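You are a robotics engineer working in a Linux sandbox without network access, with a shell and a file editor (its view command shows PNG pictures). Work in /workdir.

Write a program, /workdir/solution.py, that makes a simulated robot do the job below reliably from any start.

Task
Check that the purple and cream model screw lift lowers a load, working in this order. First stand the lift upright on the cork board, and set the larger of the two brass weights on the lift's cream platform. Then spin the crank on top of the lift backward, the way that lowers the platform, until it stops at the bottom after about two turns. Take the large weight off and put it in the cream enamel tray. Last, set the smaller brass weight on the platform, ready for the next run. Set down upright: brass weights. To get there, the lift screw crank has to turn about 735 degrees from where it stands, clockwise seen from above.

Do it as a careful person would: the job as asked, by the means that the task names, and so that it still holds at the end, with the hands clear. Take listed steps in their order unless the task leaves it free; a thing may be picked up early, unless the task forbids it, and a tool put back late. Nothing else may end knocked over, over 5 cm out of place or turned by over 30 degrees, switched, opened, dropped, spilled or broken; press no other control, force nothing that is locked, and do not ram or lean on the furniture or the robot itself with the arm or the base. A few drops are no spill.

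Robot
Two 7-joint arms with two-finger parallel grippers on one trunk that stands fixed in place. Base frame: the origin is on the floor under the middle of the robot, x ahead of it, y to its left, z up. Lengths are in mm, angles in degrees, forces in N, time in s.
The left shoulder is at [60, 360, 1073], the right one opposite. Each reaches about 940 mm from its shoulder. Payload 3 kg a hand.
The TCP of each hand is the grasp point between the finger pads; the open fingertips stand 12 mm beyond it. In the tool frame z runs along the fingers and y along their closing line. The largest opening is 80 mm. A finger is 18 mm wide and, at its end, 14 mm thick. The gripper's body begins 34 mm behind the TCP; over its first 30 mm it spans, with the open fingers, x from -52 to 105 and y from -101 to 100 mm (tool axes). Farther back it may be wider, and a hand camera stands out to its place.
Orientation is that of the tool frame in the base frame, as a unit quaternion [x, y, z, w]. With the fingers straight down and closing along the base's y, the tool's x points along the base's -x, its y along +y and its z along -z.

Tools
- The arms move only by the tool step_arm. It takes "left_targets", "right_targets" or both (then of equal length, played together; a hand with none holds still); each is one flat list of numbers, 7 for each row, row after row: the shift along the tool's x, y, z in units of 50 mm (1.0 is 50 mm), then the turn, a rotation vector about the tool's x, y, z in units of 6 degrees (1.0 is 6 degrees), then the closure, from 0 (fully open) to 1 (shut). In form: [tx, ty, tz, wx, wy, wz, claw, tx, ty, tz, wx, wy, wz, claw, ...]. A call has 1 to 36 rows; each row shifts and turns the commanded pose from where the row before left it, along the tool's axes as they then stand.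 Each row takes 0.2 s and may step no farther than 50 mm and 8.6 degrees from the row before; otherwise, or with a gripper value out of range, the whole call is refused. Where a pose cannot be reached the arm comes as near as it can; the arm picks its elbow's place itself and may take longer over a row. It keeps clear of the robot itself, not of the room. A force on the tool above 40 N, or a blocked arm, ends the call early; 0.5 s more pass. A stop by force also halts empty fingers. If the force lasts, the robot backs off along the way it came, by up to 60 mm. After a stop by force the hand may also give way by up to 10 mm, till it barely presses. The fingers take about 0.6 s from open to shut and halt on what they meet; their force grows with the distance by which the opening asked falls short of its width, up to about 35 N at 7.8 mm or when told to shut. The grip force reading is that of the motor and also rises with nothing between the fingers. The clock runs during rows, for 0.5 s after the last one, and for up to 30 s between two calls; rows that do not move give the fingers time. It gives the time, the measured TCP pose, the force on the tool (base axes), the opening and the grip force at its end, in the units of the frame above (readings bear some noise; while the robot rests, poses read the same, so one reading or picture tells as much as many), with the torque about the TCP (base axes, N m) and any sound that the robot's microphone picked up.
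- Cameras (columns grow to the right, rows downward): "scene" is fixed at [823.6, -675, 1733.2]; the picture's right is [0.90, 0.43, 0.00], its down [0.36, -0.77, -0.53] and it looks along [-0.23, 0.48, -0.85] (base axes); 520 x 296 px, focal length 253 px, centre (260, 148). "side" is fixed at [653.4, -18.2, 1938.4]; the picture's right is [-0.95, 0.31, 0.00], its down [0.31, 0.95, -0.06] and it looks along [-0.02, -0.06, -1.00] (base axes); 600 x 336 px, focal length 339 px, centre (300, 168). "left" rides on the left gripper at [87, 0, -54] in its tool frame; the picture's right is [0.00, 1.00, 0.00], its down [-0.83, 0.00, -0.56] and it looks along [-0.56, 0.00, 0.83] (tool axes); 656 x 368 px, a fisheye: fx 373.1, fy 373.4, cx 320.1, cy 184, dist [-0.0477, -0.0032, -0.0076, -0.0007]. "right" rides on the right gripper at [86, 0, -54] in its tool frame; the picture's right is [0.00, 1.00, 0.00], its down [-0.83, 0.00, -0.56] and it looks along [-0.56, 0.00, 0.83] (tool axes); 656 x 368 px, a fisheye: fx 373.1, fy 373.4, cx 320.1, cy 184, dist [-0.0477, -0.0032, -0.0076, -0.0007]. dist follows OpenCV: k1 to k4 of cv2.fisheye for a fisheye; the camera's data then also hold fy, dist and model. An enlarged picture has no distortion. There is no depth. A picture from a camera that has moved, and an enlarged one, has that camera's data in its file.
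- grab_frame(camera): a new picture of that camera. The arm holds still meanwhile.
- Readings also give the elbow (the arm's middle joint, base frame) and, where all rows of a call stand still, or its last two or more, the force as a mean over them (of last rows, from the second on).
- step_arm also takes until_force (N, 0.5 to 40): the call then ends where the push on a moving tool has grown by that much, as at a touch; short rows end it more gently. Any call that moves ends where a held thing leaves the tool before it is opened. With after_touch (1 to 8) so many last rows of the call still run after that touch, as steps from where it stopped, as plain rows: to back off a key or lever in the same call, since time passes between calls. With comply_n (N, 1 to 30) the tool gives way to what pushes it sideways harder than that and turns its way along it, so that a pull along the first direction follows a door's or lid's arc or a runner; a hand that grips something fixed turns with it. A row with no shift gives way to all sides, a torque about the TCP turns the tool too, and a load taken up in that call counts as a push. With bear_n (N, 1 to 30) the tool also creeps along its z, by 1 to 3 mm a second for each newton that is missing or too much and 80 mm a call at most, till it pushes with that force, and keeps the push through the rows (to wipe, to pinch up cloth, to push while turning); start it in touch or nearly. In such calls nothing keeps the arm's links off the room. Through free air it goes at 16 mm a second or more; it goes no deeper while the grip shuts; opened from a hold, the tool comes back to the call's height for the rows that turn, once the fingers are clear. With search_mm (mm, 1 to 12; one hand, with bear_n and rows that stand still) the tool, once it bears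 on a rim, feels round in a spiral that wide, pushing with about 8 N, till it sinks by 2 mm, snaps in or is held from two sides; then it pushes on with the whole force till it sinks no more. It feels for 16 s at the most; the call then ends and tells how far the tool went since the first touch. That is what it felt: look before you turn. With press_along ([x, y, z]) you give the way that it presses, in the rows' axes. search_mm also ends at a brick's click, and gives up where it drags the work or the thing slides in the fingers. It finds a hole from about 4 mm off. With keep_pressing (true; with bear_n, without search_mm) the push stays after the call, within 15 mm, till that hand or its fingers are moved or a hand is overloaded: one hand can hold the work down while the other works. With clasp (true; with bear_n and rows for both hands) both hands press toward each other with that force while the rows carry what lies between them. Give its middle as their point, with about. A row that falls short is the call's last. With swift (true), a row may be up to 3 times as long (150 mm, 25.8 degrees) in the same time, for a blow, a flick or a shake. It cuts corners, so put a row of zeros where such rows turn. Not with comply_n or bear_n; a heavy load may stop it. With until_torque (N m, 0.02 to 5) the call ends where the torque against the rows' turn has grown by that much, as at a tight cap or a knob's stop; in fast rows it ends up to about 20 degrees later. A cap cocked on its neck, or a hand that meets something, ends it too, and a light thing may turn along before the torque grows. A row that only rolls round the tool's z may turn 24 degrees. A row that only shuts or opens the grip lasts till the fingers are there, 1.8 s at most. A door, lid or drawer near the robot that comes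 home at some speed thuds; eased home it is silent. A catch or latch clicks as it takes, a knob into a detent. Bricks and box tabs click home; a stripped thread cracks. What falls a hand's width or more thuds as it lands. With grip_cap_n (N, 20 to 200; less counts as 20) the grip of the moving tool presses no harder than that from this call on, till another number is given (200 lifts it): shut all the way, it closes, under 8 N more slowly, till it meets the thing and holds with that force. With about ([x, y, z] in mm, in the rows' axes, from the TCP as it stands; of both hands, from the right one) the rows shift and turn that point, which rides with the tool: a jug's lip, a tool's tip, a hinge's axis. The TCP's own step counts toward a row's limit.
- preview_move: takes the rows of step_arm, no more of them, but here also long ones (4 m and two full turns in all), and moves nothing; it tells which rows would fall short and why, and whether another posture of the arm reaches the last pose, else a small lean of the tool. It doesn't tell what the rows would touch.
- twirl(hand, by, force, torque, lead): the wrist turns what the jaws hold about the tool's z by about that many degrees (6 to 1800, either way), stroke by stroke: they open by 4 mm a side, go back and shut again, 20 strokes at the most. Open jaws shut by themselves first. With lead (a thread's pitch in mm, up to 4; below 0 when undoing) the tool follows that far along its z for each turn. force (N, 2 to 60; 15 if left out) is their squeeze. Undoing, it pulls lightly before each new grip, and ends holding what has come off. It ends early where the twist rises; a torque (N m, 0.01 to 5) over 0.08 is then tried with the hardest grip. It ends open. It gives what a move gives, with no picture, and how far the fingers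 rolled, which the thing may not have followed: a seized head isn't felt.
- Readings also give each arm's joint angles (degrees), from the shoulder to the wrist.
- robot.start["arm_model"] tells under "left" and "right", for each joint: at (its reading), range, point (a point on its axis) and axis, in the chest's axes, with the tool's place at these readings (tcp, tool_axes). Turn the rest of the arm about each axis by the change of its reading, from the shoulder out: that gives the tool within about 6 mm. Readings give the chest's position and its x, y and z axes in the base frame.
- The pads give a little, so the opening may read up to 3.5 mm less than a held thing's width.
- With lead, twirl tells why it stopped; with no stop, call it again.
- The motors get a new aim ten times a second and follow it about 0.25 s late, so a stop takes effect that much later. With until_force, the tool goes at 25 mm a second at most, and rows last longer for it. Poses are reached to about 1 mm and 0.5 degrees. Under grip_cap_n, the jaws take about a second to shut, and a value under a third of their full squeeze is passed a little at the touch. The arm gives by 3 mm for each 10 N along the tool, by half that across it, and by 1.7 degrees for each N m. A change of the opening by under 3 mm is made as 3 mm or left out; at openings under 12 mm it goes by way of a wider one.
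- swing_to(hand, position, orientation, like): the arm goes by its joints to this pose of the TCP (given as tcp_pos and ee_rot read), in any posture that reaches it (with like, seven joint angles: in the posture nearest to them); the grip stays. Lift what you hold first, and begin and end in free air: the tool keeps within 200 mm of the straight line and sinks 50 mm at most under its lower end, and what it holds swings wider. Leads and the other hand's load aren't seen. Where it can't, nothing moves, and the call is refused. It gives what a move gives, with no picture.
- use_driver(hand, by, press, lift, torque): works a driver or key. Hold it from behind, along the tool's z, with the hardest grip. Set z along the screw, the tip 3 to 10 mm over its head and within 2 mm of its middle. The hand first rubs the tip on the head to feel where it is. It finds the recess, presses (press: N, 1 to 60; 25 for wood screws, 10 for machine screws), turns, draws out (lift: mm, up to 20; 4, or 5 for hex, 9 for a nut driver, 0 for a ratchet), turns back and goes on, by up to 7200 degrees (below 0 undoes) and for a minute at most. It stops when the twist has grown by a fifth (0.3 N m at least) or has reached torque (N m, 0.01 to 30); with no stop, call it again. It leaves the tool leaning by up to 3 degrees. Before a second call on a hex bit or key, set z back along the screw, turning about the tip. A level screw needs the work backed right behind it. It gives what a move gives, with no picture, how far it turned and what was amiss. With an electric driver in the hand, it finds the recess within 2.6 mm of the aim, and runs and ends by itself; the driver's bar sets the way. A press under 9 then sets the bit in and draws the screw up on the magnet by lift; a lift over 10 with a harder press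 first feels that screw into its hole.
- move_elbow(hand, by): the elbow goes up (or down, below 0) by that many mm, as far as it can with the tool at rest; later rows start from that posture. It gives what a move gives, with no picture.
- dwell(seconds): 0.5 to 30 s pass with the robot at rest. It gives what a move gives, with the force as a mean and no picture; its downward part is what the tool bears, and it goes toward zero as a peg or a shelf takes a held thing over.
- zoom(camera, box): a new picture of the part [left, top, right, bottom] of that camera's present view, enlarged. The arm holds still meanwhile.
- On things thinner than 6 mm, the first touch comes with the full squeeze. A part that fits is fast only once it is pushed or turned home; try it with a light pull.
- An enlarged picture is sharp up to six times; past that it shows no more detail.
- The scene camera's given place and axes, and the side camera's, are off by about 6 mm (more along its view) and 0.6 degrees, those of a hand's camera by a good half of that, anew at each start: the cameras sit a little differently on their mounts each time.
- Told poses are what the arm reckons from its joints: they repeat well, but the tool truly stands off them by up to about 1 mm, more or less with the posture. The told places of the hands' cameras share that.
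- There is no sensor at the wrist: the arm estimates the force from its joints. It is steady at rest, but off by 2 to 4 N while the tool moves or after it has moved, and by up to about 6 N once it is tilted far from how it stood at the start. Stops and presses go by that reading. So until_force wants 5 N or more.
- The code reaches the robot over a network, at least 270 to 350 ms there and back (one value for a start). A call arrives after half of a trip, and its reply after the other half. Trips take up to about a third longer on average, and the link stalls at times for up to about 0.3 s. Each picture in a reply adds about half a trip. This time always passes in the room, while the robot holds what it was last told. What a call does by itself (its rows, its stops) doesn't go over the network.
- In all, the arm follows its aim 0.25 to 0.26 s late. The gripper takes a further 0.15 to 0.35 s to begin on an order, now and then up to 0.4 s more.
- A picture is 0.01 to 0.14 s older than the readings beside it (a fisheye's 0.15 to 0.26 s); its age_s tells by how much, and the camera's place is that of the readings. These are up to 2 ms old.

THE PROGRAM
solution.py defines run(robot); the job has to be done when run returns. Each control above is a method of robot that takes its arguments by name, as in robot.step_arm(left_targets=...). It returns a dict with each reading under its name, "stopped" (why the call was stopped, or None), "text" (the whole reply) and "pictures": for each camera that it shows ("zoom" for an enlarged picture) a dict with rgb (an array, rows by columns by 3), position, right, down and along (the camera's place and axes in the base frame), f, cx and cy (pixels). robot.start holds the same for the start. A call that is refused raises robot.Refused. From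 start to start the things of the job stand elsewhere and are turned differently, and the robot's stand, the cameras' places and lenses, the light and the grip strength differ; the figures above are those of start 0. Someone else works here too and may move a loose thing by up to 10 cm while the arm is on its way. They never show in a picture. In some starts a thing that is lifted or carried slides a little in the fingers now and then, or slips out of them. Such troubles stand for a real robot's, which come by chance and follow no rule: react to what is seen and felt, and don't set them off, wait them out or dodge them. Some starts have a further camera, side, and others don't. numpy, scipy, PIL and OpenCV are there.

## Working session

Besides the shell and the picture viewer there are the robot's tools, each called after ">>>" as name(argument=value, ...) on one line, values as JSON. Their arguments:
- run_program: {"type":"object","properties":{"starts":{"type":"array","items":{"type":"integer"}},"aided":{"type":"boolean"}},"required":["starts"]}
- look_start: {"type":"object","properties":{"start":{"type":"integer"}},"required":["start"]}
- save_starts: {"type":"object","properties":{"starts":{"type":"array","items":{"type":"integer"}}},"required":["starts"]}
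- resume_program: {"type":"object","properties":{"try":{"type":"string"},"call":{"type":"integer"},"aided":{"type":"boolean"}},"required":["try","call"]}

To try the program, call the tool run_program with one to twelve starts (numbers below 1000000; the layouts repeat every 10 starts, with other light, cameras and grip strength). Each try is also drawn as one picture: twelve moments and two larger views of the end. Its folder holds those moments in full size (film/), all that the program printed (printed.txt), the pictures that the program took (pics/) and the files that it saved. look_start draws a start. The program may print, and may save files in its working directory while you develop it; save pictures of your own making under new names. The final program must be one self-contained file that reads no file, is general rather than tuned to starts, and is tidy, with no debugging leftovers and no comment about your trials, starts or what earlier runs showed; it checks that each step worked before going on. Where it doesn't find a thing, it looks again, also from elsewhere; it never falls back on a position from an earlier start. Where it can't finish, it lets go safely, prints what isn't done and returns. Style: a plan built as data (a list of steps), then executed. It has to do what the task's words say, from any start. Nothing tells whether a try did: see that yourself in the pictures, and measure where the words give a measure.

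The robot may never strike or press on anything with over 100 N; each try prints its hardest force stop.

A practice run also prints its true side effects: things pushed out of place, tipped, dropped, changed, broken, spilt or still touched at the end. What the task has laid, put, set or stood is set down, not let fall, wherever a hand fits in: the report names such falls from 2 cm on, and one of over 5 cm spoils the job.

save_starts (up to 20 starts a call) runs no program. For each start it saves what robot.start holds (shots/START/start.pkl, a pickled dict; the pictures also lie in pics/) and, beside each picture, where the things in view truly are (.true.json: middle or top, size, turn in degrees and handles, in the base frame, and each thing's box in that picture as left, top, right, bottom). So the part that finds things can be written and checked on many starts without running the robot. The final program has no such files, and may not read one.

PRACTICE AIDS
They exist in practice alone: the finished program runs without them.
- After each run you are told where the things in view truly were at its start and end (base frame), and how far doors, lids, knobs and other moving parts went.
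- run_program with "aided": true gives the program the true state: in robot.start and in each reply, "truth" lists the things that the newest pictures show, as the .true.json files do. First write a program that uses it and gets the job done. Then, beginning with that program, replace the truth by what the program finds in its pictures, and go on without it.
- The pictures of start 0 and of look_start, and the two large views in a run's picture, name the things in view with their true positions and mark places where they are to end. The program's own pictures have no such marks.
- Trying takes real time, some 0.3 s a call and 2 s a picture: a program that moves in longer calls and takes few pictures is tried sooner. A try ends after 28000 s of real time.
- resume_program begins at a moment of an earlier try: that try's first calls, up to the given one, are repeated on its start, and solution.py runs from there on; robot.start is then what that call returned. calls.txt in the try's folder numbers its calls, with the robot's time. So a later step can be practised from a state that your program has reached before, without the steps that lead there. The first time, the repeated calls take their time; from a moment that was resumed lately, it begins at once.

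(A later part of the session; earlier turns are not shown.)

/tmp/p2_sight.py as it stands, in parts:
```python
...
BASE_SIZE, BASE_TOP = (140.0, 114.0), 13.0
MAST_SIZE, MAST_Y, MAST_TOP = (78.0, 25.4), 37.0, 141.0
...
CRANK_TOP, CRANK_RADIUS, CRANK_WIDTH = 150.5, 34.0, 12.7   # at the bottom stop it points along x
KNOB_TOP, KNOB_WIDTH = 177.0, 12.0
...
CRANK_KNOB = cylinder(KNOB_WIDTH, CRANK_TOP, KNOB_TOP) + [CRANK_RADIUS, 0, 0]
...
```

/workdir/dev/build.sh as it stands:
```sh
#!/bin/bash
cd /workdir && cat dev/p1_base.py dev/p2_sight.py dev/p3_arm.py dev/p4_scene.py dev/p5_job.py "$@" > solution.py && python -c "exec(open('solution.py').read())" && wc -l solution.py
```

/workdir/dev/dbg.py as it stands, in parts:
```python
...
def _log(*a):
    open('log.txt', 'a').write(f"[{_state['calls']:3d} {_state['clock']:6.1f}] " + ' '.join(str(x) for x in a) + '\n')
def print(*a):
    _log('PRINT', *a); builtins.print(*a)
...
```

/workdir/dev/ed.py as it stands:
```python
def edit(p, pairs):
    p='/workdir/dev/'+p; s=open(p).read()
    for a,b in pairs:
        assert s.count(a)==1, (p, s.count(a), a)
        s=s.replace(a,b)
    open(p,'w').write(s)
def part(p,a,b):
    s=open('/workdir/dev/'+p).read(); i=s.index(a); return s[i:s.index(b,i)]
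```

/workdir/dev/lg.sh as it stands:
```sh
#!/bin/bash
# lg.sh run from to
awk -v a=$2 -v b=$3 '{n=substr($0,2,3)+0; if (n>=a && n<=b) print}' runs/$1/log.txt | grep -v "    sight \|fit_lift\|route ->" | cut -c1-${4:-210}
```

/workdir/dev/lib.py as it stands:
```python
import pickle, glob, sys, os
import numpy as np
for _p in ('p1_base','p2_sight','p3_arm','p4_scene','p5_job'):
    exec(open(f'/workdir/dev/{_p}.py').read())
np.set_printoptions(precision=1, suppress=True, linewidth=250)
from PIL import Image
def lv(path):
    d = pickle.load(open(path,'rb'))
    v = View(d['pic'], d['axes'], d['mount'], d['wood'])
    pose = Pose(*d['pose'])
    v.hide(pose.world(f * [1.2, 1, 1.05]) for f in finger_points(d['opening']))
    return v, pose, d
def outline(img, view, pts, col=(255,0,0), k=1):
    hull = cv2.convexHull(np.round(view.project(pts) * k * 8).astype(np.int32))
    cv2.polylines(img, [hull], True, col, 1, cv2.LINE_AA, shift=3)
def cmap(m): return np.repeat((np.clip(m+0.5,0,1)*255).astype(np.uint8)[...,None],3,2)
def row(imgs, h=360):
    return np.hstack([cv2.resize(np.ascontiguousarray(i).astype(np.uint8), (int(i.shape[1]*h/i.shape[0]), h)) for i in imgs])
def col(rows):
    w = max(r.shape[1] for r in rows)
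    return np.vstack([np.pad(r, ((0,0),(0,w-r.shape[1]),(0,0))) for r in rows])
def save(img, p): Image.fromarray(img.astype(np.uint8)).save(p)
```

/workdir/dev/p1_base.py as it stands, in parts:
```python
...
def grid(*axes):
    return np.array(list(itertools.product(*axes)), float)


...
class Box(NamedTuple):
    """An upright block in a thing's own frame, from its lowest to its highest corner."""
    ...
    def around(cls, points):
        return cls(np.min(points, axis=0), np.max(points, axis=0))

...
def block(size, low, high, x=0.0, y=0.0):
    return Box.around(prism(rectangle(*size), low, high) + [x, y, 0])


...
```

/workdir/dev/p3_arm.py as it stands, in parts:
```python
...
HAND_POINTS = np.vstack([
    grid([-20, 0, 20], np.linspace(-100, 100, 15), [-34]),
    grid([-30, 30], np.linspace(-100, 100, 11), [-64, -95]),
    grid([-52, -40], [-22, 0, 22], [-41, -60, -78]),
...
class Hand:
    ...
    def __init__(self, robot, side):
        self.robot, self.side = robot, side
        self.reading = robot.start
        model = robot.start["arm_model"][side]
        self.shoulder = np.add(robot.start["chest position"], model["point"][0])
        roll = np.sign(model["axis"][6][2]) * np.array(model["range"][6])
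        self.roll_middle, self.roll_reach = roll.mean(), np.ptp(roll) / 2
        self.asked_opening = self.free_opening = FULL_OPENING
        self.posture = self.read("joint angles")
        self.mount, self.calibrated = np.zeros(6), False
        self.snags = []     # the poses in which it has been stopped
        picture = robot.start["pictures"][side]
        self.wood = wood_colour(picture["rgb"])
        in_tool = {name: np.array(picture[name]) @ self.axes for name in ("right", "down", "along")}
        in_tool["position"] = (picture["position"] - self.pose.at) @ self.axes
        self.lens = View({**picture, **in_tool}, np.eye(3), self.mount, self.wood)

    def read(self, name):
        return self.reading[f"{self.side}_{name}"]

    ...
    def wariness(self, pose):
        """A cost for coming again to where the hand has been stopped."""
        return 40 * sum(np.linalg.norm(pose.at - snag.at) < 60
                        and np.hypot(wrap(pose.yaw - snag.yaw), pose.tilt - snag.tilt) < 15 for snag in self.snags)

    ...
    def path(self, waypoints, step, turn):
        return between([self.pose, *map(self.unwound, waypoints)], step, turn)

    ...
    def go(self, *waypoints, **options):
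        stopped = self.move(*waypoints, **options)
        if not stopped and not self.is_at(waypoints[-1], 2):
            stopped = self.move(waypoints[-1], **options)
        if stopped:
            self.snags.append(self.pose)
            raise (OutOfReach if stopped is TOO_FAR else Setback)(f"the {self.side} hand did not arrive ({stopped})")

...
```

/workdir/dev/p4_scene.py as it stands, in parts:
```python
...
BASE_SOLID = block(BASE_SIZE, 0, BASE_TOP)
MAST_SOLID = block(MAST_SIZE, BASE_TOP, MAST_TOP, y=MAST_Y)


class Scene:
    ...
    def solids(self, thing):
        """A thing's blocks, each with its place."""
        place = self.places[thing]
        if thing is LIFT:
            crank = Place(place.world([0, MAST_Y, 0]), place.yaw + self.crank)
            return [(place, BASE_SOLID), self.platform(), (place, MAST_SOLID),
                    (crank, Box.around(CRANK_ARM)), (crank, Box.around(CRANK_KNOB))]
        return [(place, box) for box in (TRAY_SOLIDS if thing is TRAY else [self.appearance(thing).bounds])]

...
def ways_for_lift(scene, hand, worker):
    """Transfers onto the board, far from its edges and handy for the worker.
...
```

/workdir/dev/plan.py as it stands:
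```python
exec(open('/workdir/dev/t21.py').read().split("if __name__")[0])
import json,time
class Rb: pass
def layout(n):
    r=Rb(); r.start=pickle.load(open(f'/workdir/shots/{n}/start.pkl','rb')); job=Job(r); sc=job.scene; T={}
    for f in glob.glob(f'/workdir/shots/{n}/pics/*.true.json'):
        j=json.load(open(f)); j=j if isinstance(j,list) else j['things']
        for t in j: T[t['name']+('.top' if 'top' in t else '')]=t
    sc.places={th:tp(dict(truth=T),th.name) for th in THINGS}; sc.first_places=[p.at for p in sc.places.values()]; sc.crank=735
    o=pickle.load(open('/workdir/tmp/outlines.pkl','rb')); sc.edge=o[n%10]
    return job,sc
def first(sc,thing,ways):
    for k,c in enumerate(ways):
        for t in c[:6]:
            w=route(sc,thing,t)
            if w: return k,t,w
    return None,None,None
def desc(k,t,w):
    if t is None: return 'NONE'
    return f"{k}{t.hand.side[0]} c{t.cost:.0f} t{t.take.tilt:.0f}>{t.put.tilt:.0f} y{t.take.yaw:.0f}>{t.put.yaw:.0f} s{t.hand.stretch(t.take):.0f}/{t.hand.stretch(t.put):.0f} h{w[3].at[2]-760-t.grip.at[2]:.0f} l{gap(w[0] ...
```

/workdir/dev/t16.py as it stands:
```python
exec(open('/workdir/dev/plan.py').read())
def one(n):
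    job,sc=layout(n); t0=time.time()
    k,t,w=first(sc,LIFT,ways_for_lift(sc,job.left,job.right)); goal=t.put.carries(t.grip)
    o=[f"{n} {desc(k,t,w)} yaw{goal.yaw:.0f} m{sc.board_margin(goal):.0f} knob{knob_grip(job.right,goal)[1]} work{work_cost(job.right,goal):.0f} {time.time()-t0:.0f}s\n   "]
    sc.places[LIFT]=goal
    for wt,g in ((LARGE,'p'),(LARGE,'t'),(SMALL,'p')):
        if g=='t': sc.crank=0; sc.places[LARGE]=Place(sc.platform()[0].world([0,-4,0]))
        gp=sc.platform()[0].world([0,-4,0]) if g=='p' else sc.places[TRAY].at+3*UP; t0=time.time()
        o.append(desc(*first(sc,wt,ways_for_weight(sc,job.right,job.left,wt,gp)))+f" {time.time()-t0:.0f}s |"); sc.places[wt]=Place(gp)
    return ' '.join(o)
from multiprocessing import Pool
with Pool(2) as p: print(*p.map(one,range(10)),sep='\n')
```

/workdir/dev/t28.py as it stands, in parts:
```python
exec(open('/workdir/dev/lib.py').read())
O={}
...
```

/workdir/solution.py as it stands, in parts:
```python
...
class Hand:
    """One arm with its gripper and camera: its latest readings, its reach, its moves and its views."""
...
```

View /workdir/runs/013_start1000/film.png

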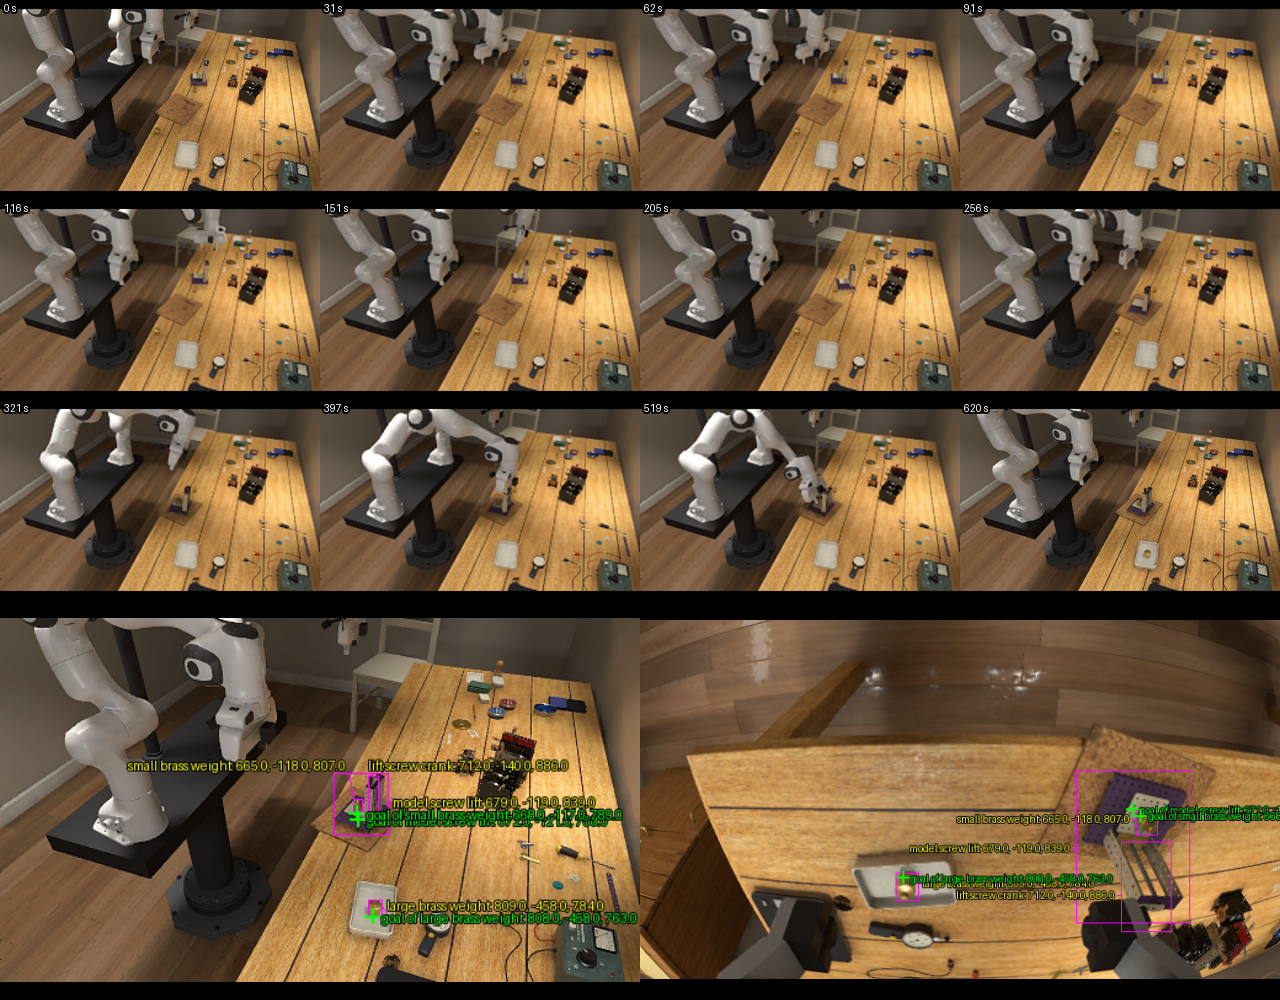

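```bash
cd /workdir; ls runs/013_start1000 runs/013_start1000/film | head -40; ls runs/013_start1000/pics | head -20; sed -n 1,60p runs/013_start1000/calls.txt | cut -c1-170
```

```text
runs/013_start1000:
calls.txt
film
film.png
pics
printed.txt
solution.py

runs/013_start1000/film:
00_0s.png
01_31s.png
02_62s.png
03_91s.png
04_116s.png
05_151s.png
06_205s.png
07_256s.png
08_321s.png
09_397s.png
10_519s.png
11_620s.png
000_left.json
000_left.png
000_right.json
000_right.png
000_scene.json
000_scene.png
000_side.json
000_side.png
003_right.json
003_right.png
007_left.json
007_left.png
010_zoom.json
010_zoom.png
012_zoom.json
012_zoom.png
015_zoom.json
015_zoom.png
018_zoom.json
018_zoom.png
1 1.5 s step_arm
2 2.8 s step_arm
3 3.2 s grab_frame
4 9.1 s step_arm
5 11.2 s step_arm
6 11.6 s grab_frame
7 18.1 s step_arm
8 18.4 s zoom
9 23.0 s step_arm
10 23.3 s zoom
11 27.3 s step_arm
12 27.6 s zoom
13 31.0 s step_arm
14 31.3 s zoom
15 34.3 s preview_move
16 37.6 s step_arm
17 38.0 s grab_frame
18 41.4 s step_arm
19 41.7 s grab_frame
20 45.1 s step_arm
21 45.4 s grab_frame
22 47.8 s step_arm
23 49.5 s step_arm
24 51.0 s step_arm
25 52.9 s step_arm
26 56.5 s step_arm
27 58.8 s step_arm
28 59.1 s zoom
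29 62.5 s step_arm
30 62.8 s zoom
31 65.6 s preview_move
32 68.8 s step_arm
33 69.2 s grab_frame
34 72.5 s step_arm
35 72.9 s grab_frame
36 76.4 s step_arm
37 76.8 s grab_frame
38 79.1 s step_arm
39 80.6 s step_arm
40 81.0 s grab_frame
41 82.9 s step_arm
42 84.4 s step_arm
43 85.8 s step_arm
44 87.7 s step_arm
45 90.6 s step_arm
46 92.6 s swing_to
47 94.9 s step_arm
48 95.2 s zoom
49 98.6 s step_arm
50 98.9 s zoom
51 101.4 s preview_move
52 104.5 s step_arm
53 106.3 s step_arm
54 106.7 s grab_frame
55 110.2 s step_arm
56 110.6 s grab_frame
57 113.8 s step_arm
58 116.4 s step_arm
59 119.5 s step_arm
60 122.5 s step_arm
```

```bash
cd /workdir; ls runs/013_start1000/pics/*.png | head -50 | xargs -n1 basename | tr '\n' ' '; cat runs/013_start1000/pics/021_left.json 2>/dev/null | head -c 600; cat > /tmp/m.py <<'E'
import sys; exec(open('/workdir/dev/lib.py').read())
d=sys.argv[1]; n=int(sys.argv[2]); h=int(sys.argv[3])
fs=sorted(glob.glob(d+'/pics/*.png'))[4:]
ims=[]
for k in sys.argv[4:]:
    im=np.array(Image.open(fs[int(k)]).convert('RGB')); cv2.putText(im,os.path.basename(fs[int(k)]),(5,20),0,0.7,(255,255,0),2); ims.append(im)
save(col([row(ims[i:i+n],h) for i in range(0,len(ims),n)]),'/tmp/o.png')
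E
python /tmp/m.py runs/013_start1000 3 300 4 6 7 8 9 11 12 13 14
```

```text
000_left.png 000_right.png 000_scene.png 000_side.png 003_right.png 007_left.png 010_zoom.png 012_zoom.png 015_zoom.png 018_zoom.png 022_left.png 024_left.png 027_left.png 036_zoom.png 039_zoom.png 043_left.png 045_left.png 048_left.png 051_left.png 061_zoom.png 064_zoom.png 069_left.png 072_left.png 080_zoom.png 082_zoom.png 087_left.png 089_left.png 097_zoom.png 099_zoom.png 103_left.png 105_left.png 107_left.png 111_left.png 119_zoom.png 121_zoom.png 126_left.png 128_left.png 134_zoom.png 136_zoom.png 138_zoom.png 143_left.png 145_left.png 148_left.png 151_left.png 153_left.png 156_left.png 158_left.png 164_zoom.png 166_zoom.png 169_zoom.png 
```

View /tmp/o.png

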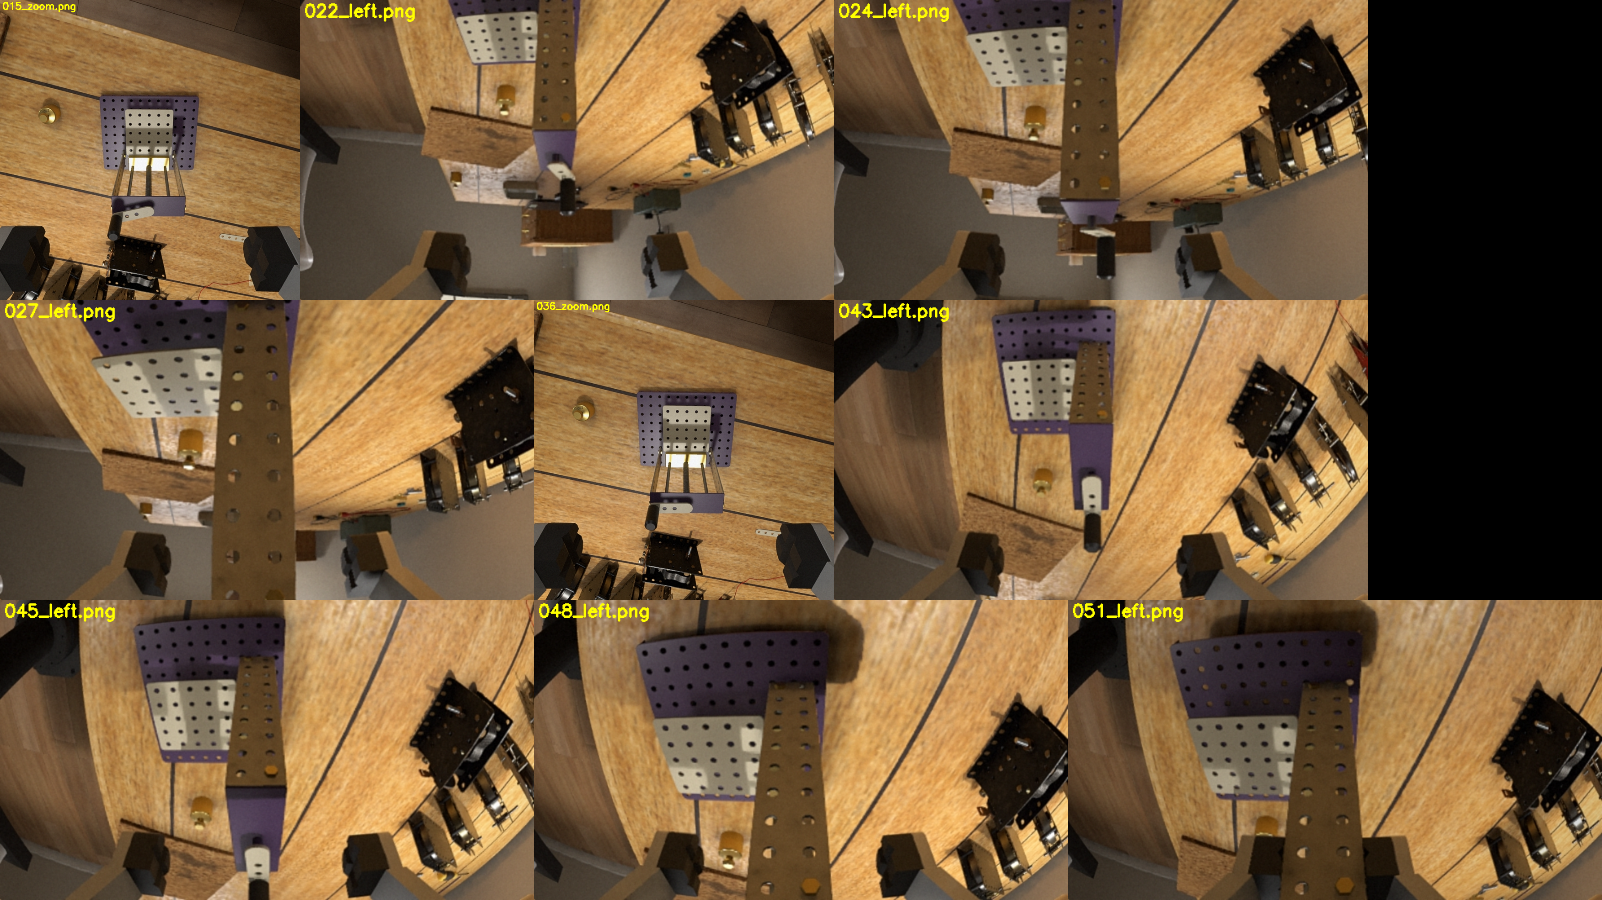

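```bash
cd /workdir; cp solution.py dev/final_v3.py; cat > dev/cfg2.py <<'E'

PLAN = PLAN[:2]
_go = Hand.go
def _go2(self, *w, **k):
    try: return _go(self, *w, **k)
    except Setback:
        _log('TEXT', self.reading['text'][:1500].replace('\n', ' | ')); raise
Hand.go = _go2
E
dev/build.sh dev/dbg.py dev/cfg2.py
```

```text
1528 solution.py
```

>>> run_program(starts=[1000], aided=true)

```text
start 1000: the program ran to its end; ended at 78 s after 39 calls; force stops 0; side effects: none; picture: runs/014_start1000/film.png
truly, at the start (base frame, mm): model screw lift middle [710.0, 232.0, 831.0], turned -76.0 degrees; cork work board top [672.0, -121.0, 768.0], turned 75.0 degrees; large brass weight middle [619.0, -361.0, 780.0], turned 64.0 degrees; lift deck top [699.0, 229.0, 798.0], turned -76.0 degrees; lift screw crank middle [753.0, 229.0, 878.0], turned to 734.8 degrees (shut 0.0, open 2160.0); enamel parts tray top [808.0, -458.0, 763.0], turned -84.0 degrees; small brass weight middle [716.0, 86.0, 778.0], turned -66.0 degrees; lift platform middle [723.0, 235.0, 797.0], slid to 16.3 (shut 0.0, open 49.0); cork work board middle [672.0, -121.0, 764.0], turned 76.0 degrees
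truly, at the end (base frame, mm): model screw lift middle [672.0, -132.0, 839.0], turned -89.0 degrees; cork work board top [672.0, -121.0, 768.0], turned 75.0 degrees; large brass weight middle [619.0, -361.0, 780.0], turned 64.0 degrees; lift deck top [661.0, -132.0, 806.0], turned -89.0 degrees; lift screw crank middle [713.0, -145.0, 886.0], turned to 735.1 degrees (shut 0.0, open 2160.0); enamel parts tray top [808.0, -458.0, 763.0], turned -84.0 degrees; small brass weight middle [716.0, 86.0, 778.0], turned -66.0 degrees; lift platform middle [685.0, -132.0, 805.0], slid to 16.3 (shut 0.0, open 49.0)
truly, parts that move: lift screw crank turns from 0 (shut) to 2160 (open) degrees: 734.8 at the start, 734.8 to 735.1 on the way, 735.1 at the end; lift platform slides from 0 (shut) to 49 (open) mm: 16.3 at the start, 16.3 to 16.3 on the way, 16.3 at the end; electric motor reversing lever turns from 0 (shut) to 28 (open) degrees: 0 at the start, 0 to 0 on the way, 0 at the end; outer terminal nut turns from 0 (shut) to 360 (open) degrees: -0 at the start, -0 to -0 on the way, -0 at the end; outer terminal nut neck slides from 0 (shut) to 1 (open) mm: 0 at the start, 0 to 0 on the way, 0 at the end; electric motor shaft turns from 0 (shut) to 360 (open) degrees: 0 at the start, 0 to 0 on the way, 0 at the end; inner terminal nut turns from 0 (shut) to 360 (open) degrees: 0 at the start, 0 to 0 on the way, 0 at the end; inner terminal nut neck slides from 0 (shut) to 1 (open) mm: 0 at the start, 0 to 0 on the way, 0 at the end
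All steps are done.
```

```bash
cd /workdir; dev/lg.sh 014_start1000 14 130 420 | grep -v "confirm\|transfers\|crank_travel\|cork board ->" | cut -c1-420 | head -70
```

```text
[ 15   29.8] carry  lift T9.7 left g([-34.  37. 127.] 0.0 42.0) take([737.9 272.4 887. ] -76.0 42.0) put([707.4 -98.7 895. ] -88.8 42.0) z927
[ 19   40.7]    arm left 4 {'until_force': 10} stop: - [728.4, 307.1, 927.8] F [0.0, 0.4, -0.9] o 63.0 J [ -27   32   27  104   40   46 -109] 
[ 21   44.4]    arm left 4 {'until_force': 10} stop: - [737.7, 272.7, 887.5] F [0.0, -1.0, 0.4] o 63.0 J [ -24   38   28  102   40   41 -109] 
[ 23   47.0]    arm left 3 {} stop: - [737.5, 272.7, 887.3] F [0.0, -1.0, 0.8] o 25.5 J [ -24   38   28  103   40   41 -109] 
[ 24   48.5]    TRUTH model screw lift [710.0, 232.0, 831.0] -> [711.0, 231.0, 852.0] -75.0 tilt 1
[ 25   48.5]   sag lift 0.84 [0. 0. 2.]
[ 26   52.9]    TRUTH model screw lift [712.0, 231.0, 852.0] -> [691.0, 51.0, 871.0] -82.0 tilt 0
[ 27   52.9]   sag lift 0.84 [0. 0. 4.]
[ 28   56.8]    TRUTH model screw lift [691.0, 51.0, 871.0] -> [671.0, -132.0, 869.0] -88.0 tilt 1
[ 29   56.8]   sag lift 0.81 [0. 0. 2.]
[ 30   58.5]    TRUTH model screw lift [671.0, -132.0, 869.0] -> [673.0, -132.0, 871.0] -89.0 tilt 0
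[ 31   58.5]   sag lift 0.87 [0. 0. 4.]
[ 32   63.0]    TRUTH model screw lift [672.0, -132.0, 871.0] -> [672.0, -132.0, 839.0] -89.0 tilt 0
[ 32   63.0]    arm left 19 {'until_force': 6.0} stop: stopped in row 15 (left hand): the force on the tool changed by as much as  [708.2, -98.9, 895.8] F [-1.8, -0.6, -1.3] o 25.5 J [  9  52  30  81  27  34 -85] 
[ 36   70.7]   find  left lift -> ([ 672.4 -133.4  768.6] -89.1) 
[ 38   73.6] stand_clear 
[ 39   77.8] PRINT All steps are done.
[ 39   77.8] END cpu 13
```

```bash
cd /workdir; cat > solution.py <<'E'
import numpy as np
from scipy.spatial.transform import Rotation as R
def show(tag, r):
    print(tag, r.get('stopped'), r['left_tcp_pos'], 'F', r['left_contact_force'], 'T', r['left_wrist_torque'], 'o', r['left_opening'], r['left_gripper_force'], 'J', r['left_joint angles'], 'elbow', r['left_elbow'],
          [(t['name'], t.get('centre'), t['yaw'], t.get('tilt')) for t in r.get('truth') or [] if t['name'] == 'model screw lift'])
def run(robot):
    r = robot.start; show('start', r)
    robot.zoom(camera='scene', box=[260, 20, 400, 160]); robot.grab_frame(camera='left')
    ax = R.from_quat(r['left_ee_rot']).as_matrix()
    row = [*(np.array([0, 0, 22/3]) @ ax / 50), 0, 0, 0, 1]
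    r = robot.step_arm(left_targets=[float(x) for x in row] * 3); show('up', r)
    robot.zoom(camera='scene', box=[260, 20, 400, 160]); robot.grab_frame(camera='left')
E
```

```text
(no output)
```

>>> resume_program(try="013_start1000", call=22, aided=true)

```text
start 1000: the program ran to its end; ended at 52 s after 5 calls; force stops 0; side effects: lift is still touched; picture: runs/015_start1000/film.png
truly, at the start (base frame, mm): model screw lift middle [710.0, 232.0, 831.0], turned -76.0 degrees; cork work board top [672.0, -121.0, 768.0], turned 75.0 degrees; large brass weight middle [619.0, -361.0, 780.0], turned 64.0 degrees; lift deck top [699.0, 229.0, 798.0], turned -76.0 degrees; lift screw crank middle [753.0, 229.0, 878.0], turned to 734.8 degrees (shut 0.0, open 2160.0); enamel parts tray top [808.0, -458.0, 763.0], turned -84.0 degrees; small brass weight middle [716.0, 86.0, 778.0], turned -66.0 degrees; lift platform middle [723.0, 235.0, 797.0], slid to 16.3 (shut 0.0, open 49.0); cork work board middle [672.0, -121.0, 764.0], turned 76.0 degrees
truly, at the end (base frame, mm): model screw lift middle [710.0, 236.0, 831.0], turned -76.0 degrees; cork work board top [672.0, -121.0, 768.0], turned 75.0 degrees; large brass weight middle [619.0, -361.0, 780.0], turned 64.0 degrees; lift deck top [699.0, 233.0, 798.0], turned -76.0 degrees; lift screw crank middle [752.0, 232.0, 879.0], turned to 731.0 degrees (shut 0.0, open 2160.0); enamel parts tray top [808.0, -458.0, 763.0], turned -84.0 degrees; small brass weight middle [716.0, 86.0, 778.0], turned -66.0 degrees; lift platform middle [723.0, 239.0, 798.0], slid to 16.2 (shut 0.0, open 49.0); knurled brush cap middle [935.0, 293.0, 814.0], turned -90.0 degrees; electric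 motor shaft middle [934.0, 293.0, 792.0], turned to 0.0 degrees (shut 0.0, open 360.0); electric motor reversing lever middle [942.0, 221.0, 799.0], turned to 0.0 degrees (shut 0.0, open 28.0); electric motor middle [947.0, 265.0, 792.0], turned -90.0 degrees; outer terminal nut middle [937.0, 218.0, 774.0], turned to -0.0 degrees (shut 0.0, open 360.0); medium perforated strip middle [865.0, 450.0, 761.0], turned -86.0 degrees; nickel motor brake lever middle [1027.0, 279.0, 808.0], turned to -0.0 degrees (shut 0.0, open 20.0); nickel motor reversing lever middle [1049.0, 270.0, 856.0], turned to -0.0 degrees (shut 0.0, open 24.0)
truly, parts that move: lift screw crank turns from 0 (shut) to 2160 (open) degrees: 734.8 at the start, 731 to 734.8 on the way, 731 at the end; lift platform slides from 0 (shut) to 49 (open) mm: 16.3 at the start, 16.2 to 16.3 on the way, 16.2 at the end; electric motor reversing lever turns from 0 (shut) to 28 (open) degrees: 0 at the start, 0 to 0 on the way, 0 at the end; nickel motor reversing lever turns from 0 (shut) to 24 (open) degrees: -0 at the start, -0 to -0 on the way, -0 at the end; nickel motor brake lever turns from 0 (shut) to 20 (open) degrees: -0 at the start, -0 to -0 on the way, -0 at the end; brown motor brake lever turns from 0 (shut) to 20 (open) degrees: -0 at the start, -0 to -0 on the way, -0 at the end; red motor brake lever turns from 0 (shut) to 14 (open) degrees: -0 at the start, -0 to -0 on the way, -0 at the end; red motor reversing lever turns from 0 (shut) to 16 (open) degrees: -0 at the start, -0 to -0 on the way, -0 at the end
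start None [738.1, 271.9, 887.8] F [-0.2, 1.8, -0.9] T [-0.13, -0.09, 0.05] o 25.5 24.3 J [-21.1, 36.9, 26.3, 102.8, 30.3, 38.6, -99.8] elbow [304.9, 416.1, 1281.1] [('model screw lift', [710.0, 232.0, 831.0], -76.0, 0)]
up None [738.5, 271.3, 908.5] F [1.4, 0.4, -2.5] T [0.17, 0.06, -0.05] o 25.2 24.0 J [-21.5, 34.7, 26.6, 103.0, 30.4, 40.2, -98.9] elbow [297.0, 413.9, 1290.8] [('model screw lift', [710.0, 234.0, 831.0], -76.0, 0)]
```

```bash
cd /workdir; cp dev/final_v3.py solution.py; sed -n 56,92p runs/013_start1000/calls.txt | tr '\n' ';'; python /tmp/m.py runs/013_start1000 4 260 15 17 18 19 21 22 23 25 26 27 28 29
```

```text
56 110.6 s grab_frame;57 113.8 s step_arm;58 116.4 s step_arm;59 119.5 s step_arm;60 122.5 s step_arm;61 124.3 s step_arm;62 124.7 s zoom;63 128.0 s step_arm;64 128.4 s zoom;65 130.7 s preview_move;66 133.4 s step_arm;67 134.4 s step_arm;68 134.8 s grab_frame;69 138.2 s step_arm;70 138.6 s grab_frame;71 141.8 s step_arm;72 143.6 s step_arm;73 146.8 s step_arm;74 148.8 s swing_to;75 151.4 s step_arm;76 151.7 s zoom;77 155.0 s step_arm;78 155.4 s zoom;79 157.8 s preview_move;80 161.0 s step_arm;81 161.4 s grab_frame;82 164.7 s step_arm;83 165.1 s grab_frame;84 168.5 s step_arm;85 168.9 s grab_frame;86 171.3 s step_arm;87 172.8 s step_arm;88 173.2 s grab_frame;89 175.2 s step_arm;90 176.7 s step_arm;91 178.1 s step_arm;92 180.0 s step_arm;
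```

View /tmp/o.png

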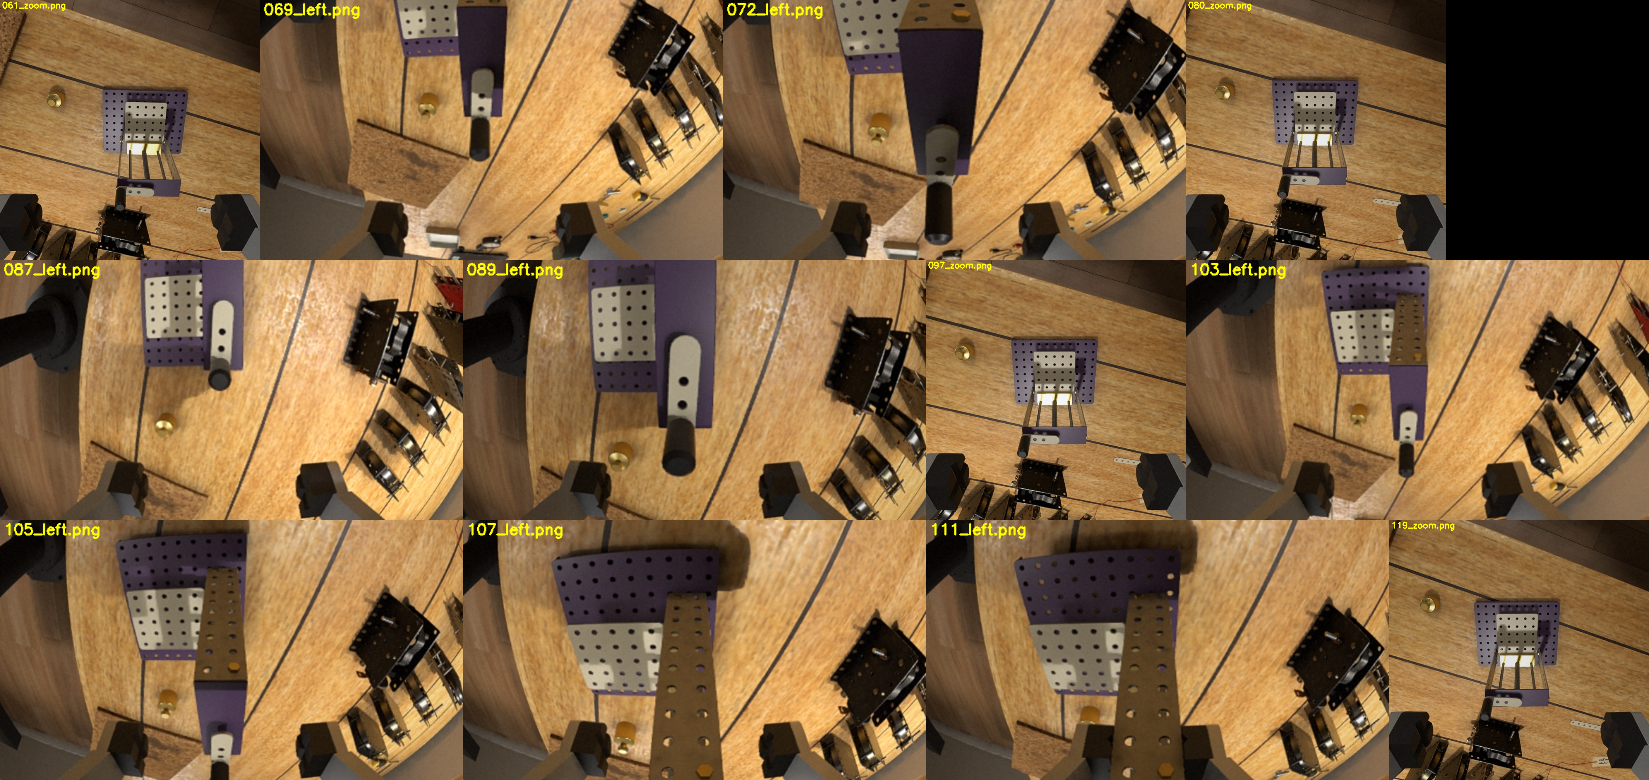

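```bash
cd /workdir; cat > /tmp/a.py <<'E'
exec(open('dev/plan.py').read())
job,sc=layout(0)
for crank in (720,727,735):
    sc.crank=crank
    ts=next(ways_for_lift(sc,job.left,job.right))
    print(crank,[(int(t.grip.at[0]),t.grip.yaw,t.grip.tilt,round(t.cost)) for t in ts])
E
python /tmp/a.py; python - <<'E'
exec(open('dev/ed.py').read())
edit('p3_arm.py', [
('''    grid([-20, 0, 20], np.linspace(-100, 100, 15), [-34]),
''','''    grid(range(-20, 21, 10), range(-100, 101, 10), [-34]),
'''),
('''            self.snags.append(self.pose)
''','''            if "left the tool" not in stopped:
                self.snags.append(self.pose)
'''),
('# the poses in which it has been stopped','# the poses in which it has been blocked'),
('to where the hand has been stopped.','to where the hand has been blocked.'),
])
E
python /tmp/a.py; python dev/t16.py
```

```text
720 [(-34, 0, 35, 9), (-34, 0, 42, 10), (-34, 0, 28, 10), (-34, 0, 21, 10), (-34, 0, 7, 11), (-34, 0, 14, 11), (-34, 0, 0, 13), (-34, 0, -7, 20), (34, 0, 14, 26)]
727 [(-34, 0, 35, 9), (-34, 0, 42, 10), (-34, 0, 28, 10), (-34, 0, 21, 10), (-34, 0, 7, 11), (-34, 0, 14, 11), (-34, 0, 0, 13), (-34, 0, -7, 20), (34, 0, 14, 26)]
735 [(-34, 0, 35, 9), (-34, 0, 42, 10), (-34, 0, 28, 10), (-34, 0, 21, 10), (-34, 0, 7, 11), (-34, 0, 14, 11), (-34, 0, 0, 13), (-34, 0, -7, 20), (-34, 0, -14, 29)]
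720 [(-34, 0, 35, 9), (-34, 0, 42, 10), (-34, 0, 28, 10), (-34, 0, 21, 10), (-34, 0, 7, 11), (-34, 0, 14, 11), (-34, 0, 0, 13), (-34, 0, -7, 20)]
727 [(-34, 0, 35, 9), (-34, 0, 42, 10), (-34, 0, 28, 10), (-34, 0, 21, 10), (-34, 0, 7, 11), (-34, 0, 14, 11), (-34, 0, 0, 13), (-34, 0, -7, 20)]
735 [(-34, 0, 35, 9), (-34, 0, 42, 10), (-34, 0, 28, 10), (-34, 0, 21, 10), (-34, 0, 7, 11), (-34, 0, 14, 11), (-34, 0, 0, 13), (-34, 0, -7, 20), (-34, 0, -14, 29)]
0 0l c9 t35>35 y-76>-89 s563/640 h40 l0 e0 minx672 yaw-89 m27 knob0 work1 2s
    0r c10 t27>27 y-0>2 s415/486 h60 l0 e0 minx619 4s | 0r c20 t27>27 y-2>-7 s491/600 h40 l0 e70 minx657 4s | 0r c13 t27>27 y10>2 s645/490 h40 l70 e0 minx647 4s |
1 0l c19 t28>28 y31>-9 s432/632 h28 l0 e0 minx661 yaw-9 m27 knob30 work8 2s
    0r c13 t27>27 y-6>80 s402/646 h40 l0 e70 minx602 4s | 0r c23 t27>27 y80>3 s648/649 h40 l70 e0 minx770 3s | 0r c14 t27>27 y9>80 s516/648 h28 l0 e70 minx717 3s |
2 0l c41 t42>42 y-87>-22 s550/683 h28 l0 e0 minx660 yaw-22 m14 knob50 work17 1s
    0r c15 t27>27 y6>33 s583/657 h40 l0 e70 minx785 3s | 0r c27 t27>27 y65>73 s682/575 h40 l70 e0 minx717 4s | 0r c18 t27>27 y-1>29 s569/659 h40 l0 e70 minx720 3s |
3 0l c14 t-21>-21 y-55>-182 s596/533 h28 l0 e0 minx676 yaw-362 m31 knob5 work4 1s
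    0r c12 t27>27 y-11>87 s444/570 h28 l70 e70 minx569 5s | 0r c22 t27>27 y87>-31 s573/569 h40 l70 e0 minx673 4s | 0r c13 t27>27 y25>87 s344/573 h28 l0 e70 minx497 4s |
4 0l c25 t42>42 y-19>-74 s491/671 h28 l0 e0 minx762 yaw-74 m20 knob50 work11 2s
    0r c10 t27>27 y22>18 s390/638 h28 l0 e70 minx554 4s | 0r c20 t27>27 y14>22 s641/434 h40 l70 e0 minx630 4s | 0r c12 t27>27 y36>18 s531/640 h28 l0 e70 minx614 3s |
5 0l c24 t21>21 y-145>-67 s657/677 h28 l0 e0 minx678 yaw-67 m17 knob35 work7 1s
    0r c10 t27>27 y34>24 s453/604 h28 l0 e70 minx613 3s | 0r c19 t27>27 y24>6 s607/453 h40 l70 e0 minx657 4s | 0r c11 t27>27 y33>24 s448/607 h28 l0 e70 minx556 3s |
6 0l c15 t28>28 y-59>-64 s394/639 h28 l0 e0 minx574 yaw-64 m23 knob35 work7 2s
    0r c11 t27>27 y-41>26 s433/599 h40 l0 e70 minx612 4s | 0r c21 t27>27 y26>80 s602/498 h40 l70 e0 minx636 4s | 0r c11 t27>27 y23>26 s445/602 h28 l0 e70 minx604 3s |
7 0l c14 t35>35 y-65>-76 s478/638 h28 l0 e0 minx653 yaw-76 m24 knob25 work5 2s
    0r c10 t27>27 y9>13 s574/569 h28 l0 e70 minx654 4s | 0r c20 t27>27 y13>23 s572/468 h40 l70 e0 minx654 4s | 0r c12 t27>27 y32>13 s446/572 h28 l0 e70 minx560 3s |
8 0l c20 t42>42 y-79>-62 s539/673 h28 l0 e0 minx669 yaw-62 m24 knob35 work7 2s
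    0r c10 t27>27 y-5>27 s503/600 h28 l70 e70 minx602 4s | 0r c28 t22>22 y31>-57 s614/679 h40 l70 e0 minx720 3s | 0r c12 t27>27 y7>27 s471/603 h28 l0 e70 minx674 3s |
9 0l c28 t42>42 y28>-68 s399/684 h28 l0 e0 minx644 yaw-68 m16 knob50 work9 1s
    0r c9 t27>27 y8>22 s409/633 h28 l0 e70 minx608 4s | 0r c19 t27>27 y22>-1 s636/518 h40 l70 e0 minx728 3s | 0r c11 t27>27 y33>22 s538/636 h28 l0 e70 minx637 3s |
```

```bash
cd /workdir; python - <<'E'
exec(open('dev/ed.py').read())
edit('p3_arm.py', [
('''    grid(range(-20, 21, 10), range(-100, 101, 10), [-34]),
''','''    grid([-20, 0, 20], np.linspace(-100, 100, 15), [-34]),
'''),
])
edit('p4_scene.py', [
('''MAST_SOLID = block(MAST_SIZE, BASE_TOP, MAST_TOP, y=MAST_Y)
''','''MAST_SOLID = block(MAST_SIZE, BASE_TOP, MAST_TOP, y=MAST_Y)
KNOB_SOLID = block((22, 22), CRANK_TOP, KNOB_TOP, x=CRANK_RADIUS)   # too wide to pass between a hand's points
'''),
('(crank, Box.around(CRANK_KNOB))]','(crank, KNOB_SOLID)]'),
])
E
python /tmp/a.py; python dev/t16.py | cut -c1-200
```

```text
720 [(-34, 0, 35, 9), (-34, 0, 42, 10), (-34, 0, 28, 10), (-34, 0, 21, 10), (-34, 0, 14, 11), (-34, 0, 7, 13), (-34, 0, 0, 15)]
727 [(-34, 0, 35, 9), (-34, 0, 42, 10), (-34, 0, 28, 10), (-34, 0, 21, 10), (-34, 0, 14, 11), (-34, 0, 7, 13), (-34, 0, 0, 15)]
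735 [(-34, 0, 35, 9), (-34, 0, 42, 10), (-34, 0, 28, 10), (-34, 0, 21, 10), (-34, 0, 14, 12), (-34, 0, 7, 14), (-34, 0, 0, 15)]
0 0l c9 t35>35 y-76>-89 s563/640 h40 l0 e0 minx672 yaw-89 m27 knob0 work1 2s
    0r c10 t27>27 y-0>2 s415/486 h60 l0 e0 minx619 3s | 0r c20 t27>27 y-2>-7 s491/600 h40 l0 e70 minx657 4s | 0r c13 t27>27 y10>2 s645/490 h40 l70 e0 minx647 3s |
1 0l c19 t28>28 y31>-9 s432/632 h28 l0 e0 minx661 yaw-9 m27 knob30 work8 1s
    0r c13 t27>27 y-6>80 s402/646 h40 l0 e70 minx602 4s | 0r c23 t27>27 y80>3 s648/649 h40 l70 e0 minx770 3s | 0r c14 t27>27 y9>80 s516/648 h28 l0 e70 minx717 3s |
2 0l c41 t42>42 y-87>-22 s550/683 h28 l0 e0 minx660 yaw-22 m14 knob50 work17 1s
    0r c15 t27>27 y6>33 s583/657 h40 l0 e70 minx785 3s | 0r c27 t27>27 y65>73 s682/575 h40 l70 e0 minx717 3s | 0r c18 t27>27 y-1>33 s569/660 h40 l0 e70 minx720 2s |
3 0l c14 t-21>-21 y-55>-182 s596/533 h28 l0 e0 minx676 yaw-362 m31 knob5 work4 1s
    0r c12 t27>27 y-11>87 s444/570 h28 l70 e70 minx569 4s | 0r c22 t27>27 y87>-31 s573/569 h40 l70 e0 minx673 3s | 0r c13 t27>27 y25>87 s344/573 h28 l0 e70 minx497 3s |
4 0l c25 t42>42 y-19>-74 s491/671 h28 l0 e0 minx762 yaw-74 m20 knob50 work11 1s
    0r c10 t27>27 y22>18 s390/638 h28 l0 e70 minx554 3s | 0r c20 t27>27 y14>22 s641/434 h40 l70 e0 minx630 4s | 0r c12 t27>27 y36>18 s531/640 h28 l0 e70 minx614 2s |
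5 0l c24 t21>21 y-145>-67 s657/677 h28 l0 e0 minx678 yaw-67 m17 knob35 work7 1s
    0r c10 t27>27 y34>24 s453/604 h28 l0 e70 minx613 3s | 0r c19 t27>27 y24>6 s607/453 h40 l70 e0 minx657 3s | 0r c11 t27>27 y33>24 s448/607 h28 l0 e70 minx556 3s |
6 0l c15 t28>28 y-59>-64 s394/639 h28 l0 e0 minx574 yaw-64 m23 knob35 work7 2s
    0r c11 t27>27 y-41>26 s433/599 h40 l0 e70 minx612 3s | 0r c21 t27>27 y26>80 s602/498 h40 l70 e0 minx636 4s | 0r c11 t27>27 y23>26 s445/602 h28 l0 e70 minx604 3s |
7 0l c14 t35>35 y-65>-76 s478/638 h28 l0 e0 minx653 yaw-76 m24 knob25 work5 1s
    0r c10 t27>27 y9>13 s574/569 h28 l0 e70 minx654 3s | 0r c20 t27>27 y13>23 s572/468 h40 l70 e0 minx654 3s | 0r c12 t27>27 y32>13 s446/572 h28 l0 e70 minx560 3s |
8 0l c20 t42>42 y-79>-62 s539/673 h28 l0 e0 minx669 yaw-62 m24 knob35 work7 1s
    0r c10 t27>27 y-5>27 s503/600 h28 l70 e70 minx602 3s | 0r c28 t22>22 y31>-57 s614/679 h40 l70 e0 minx720 2s | 0r c12 t27>27 y7>27 s471/603 h28 l0 e70 minx674 3s |
9 0l c28 t42>42 y28>-68 s399/684 h28 l0 e0 minx644 yaw-68 m16 knob50 work9 1s
    0r c9 t27>27 y8>22 s409/633 h28 l0 e70 minx608 3s | 0r c19 t27>27 y22>-1 s636/518 h40 l70 e0 minx728 3s | 0r c11 t27>27 y33>22 s538/636 h28 l0 e70 minx637 2s |
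```

```bash
cd /workdir; timeout 560 python dev/t30.py 100 156 | cut -c1-220
```

```text
124 co[864. -23.] li[655. 167.] tr[ 661. -287.] la[ 708. -470.] sm[ 726. -200.] L1 c2 L1 c1 L1 c1 L1 c1 LIFT LOOP
56 1
```

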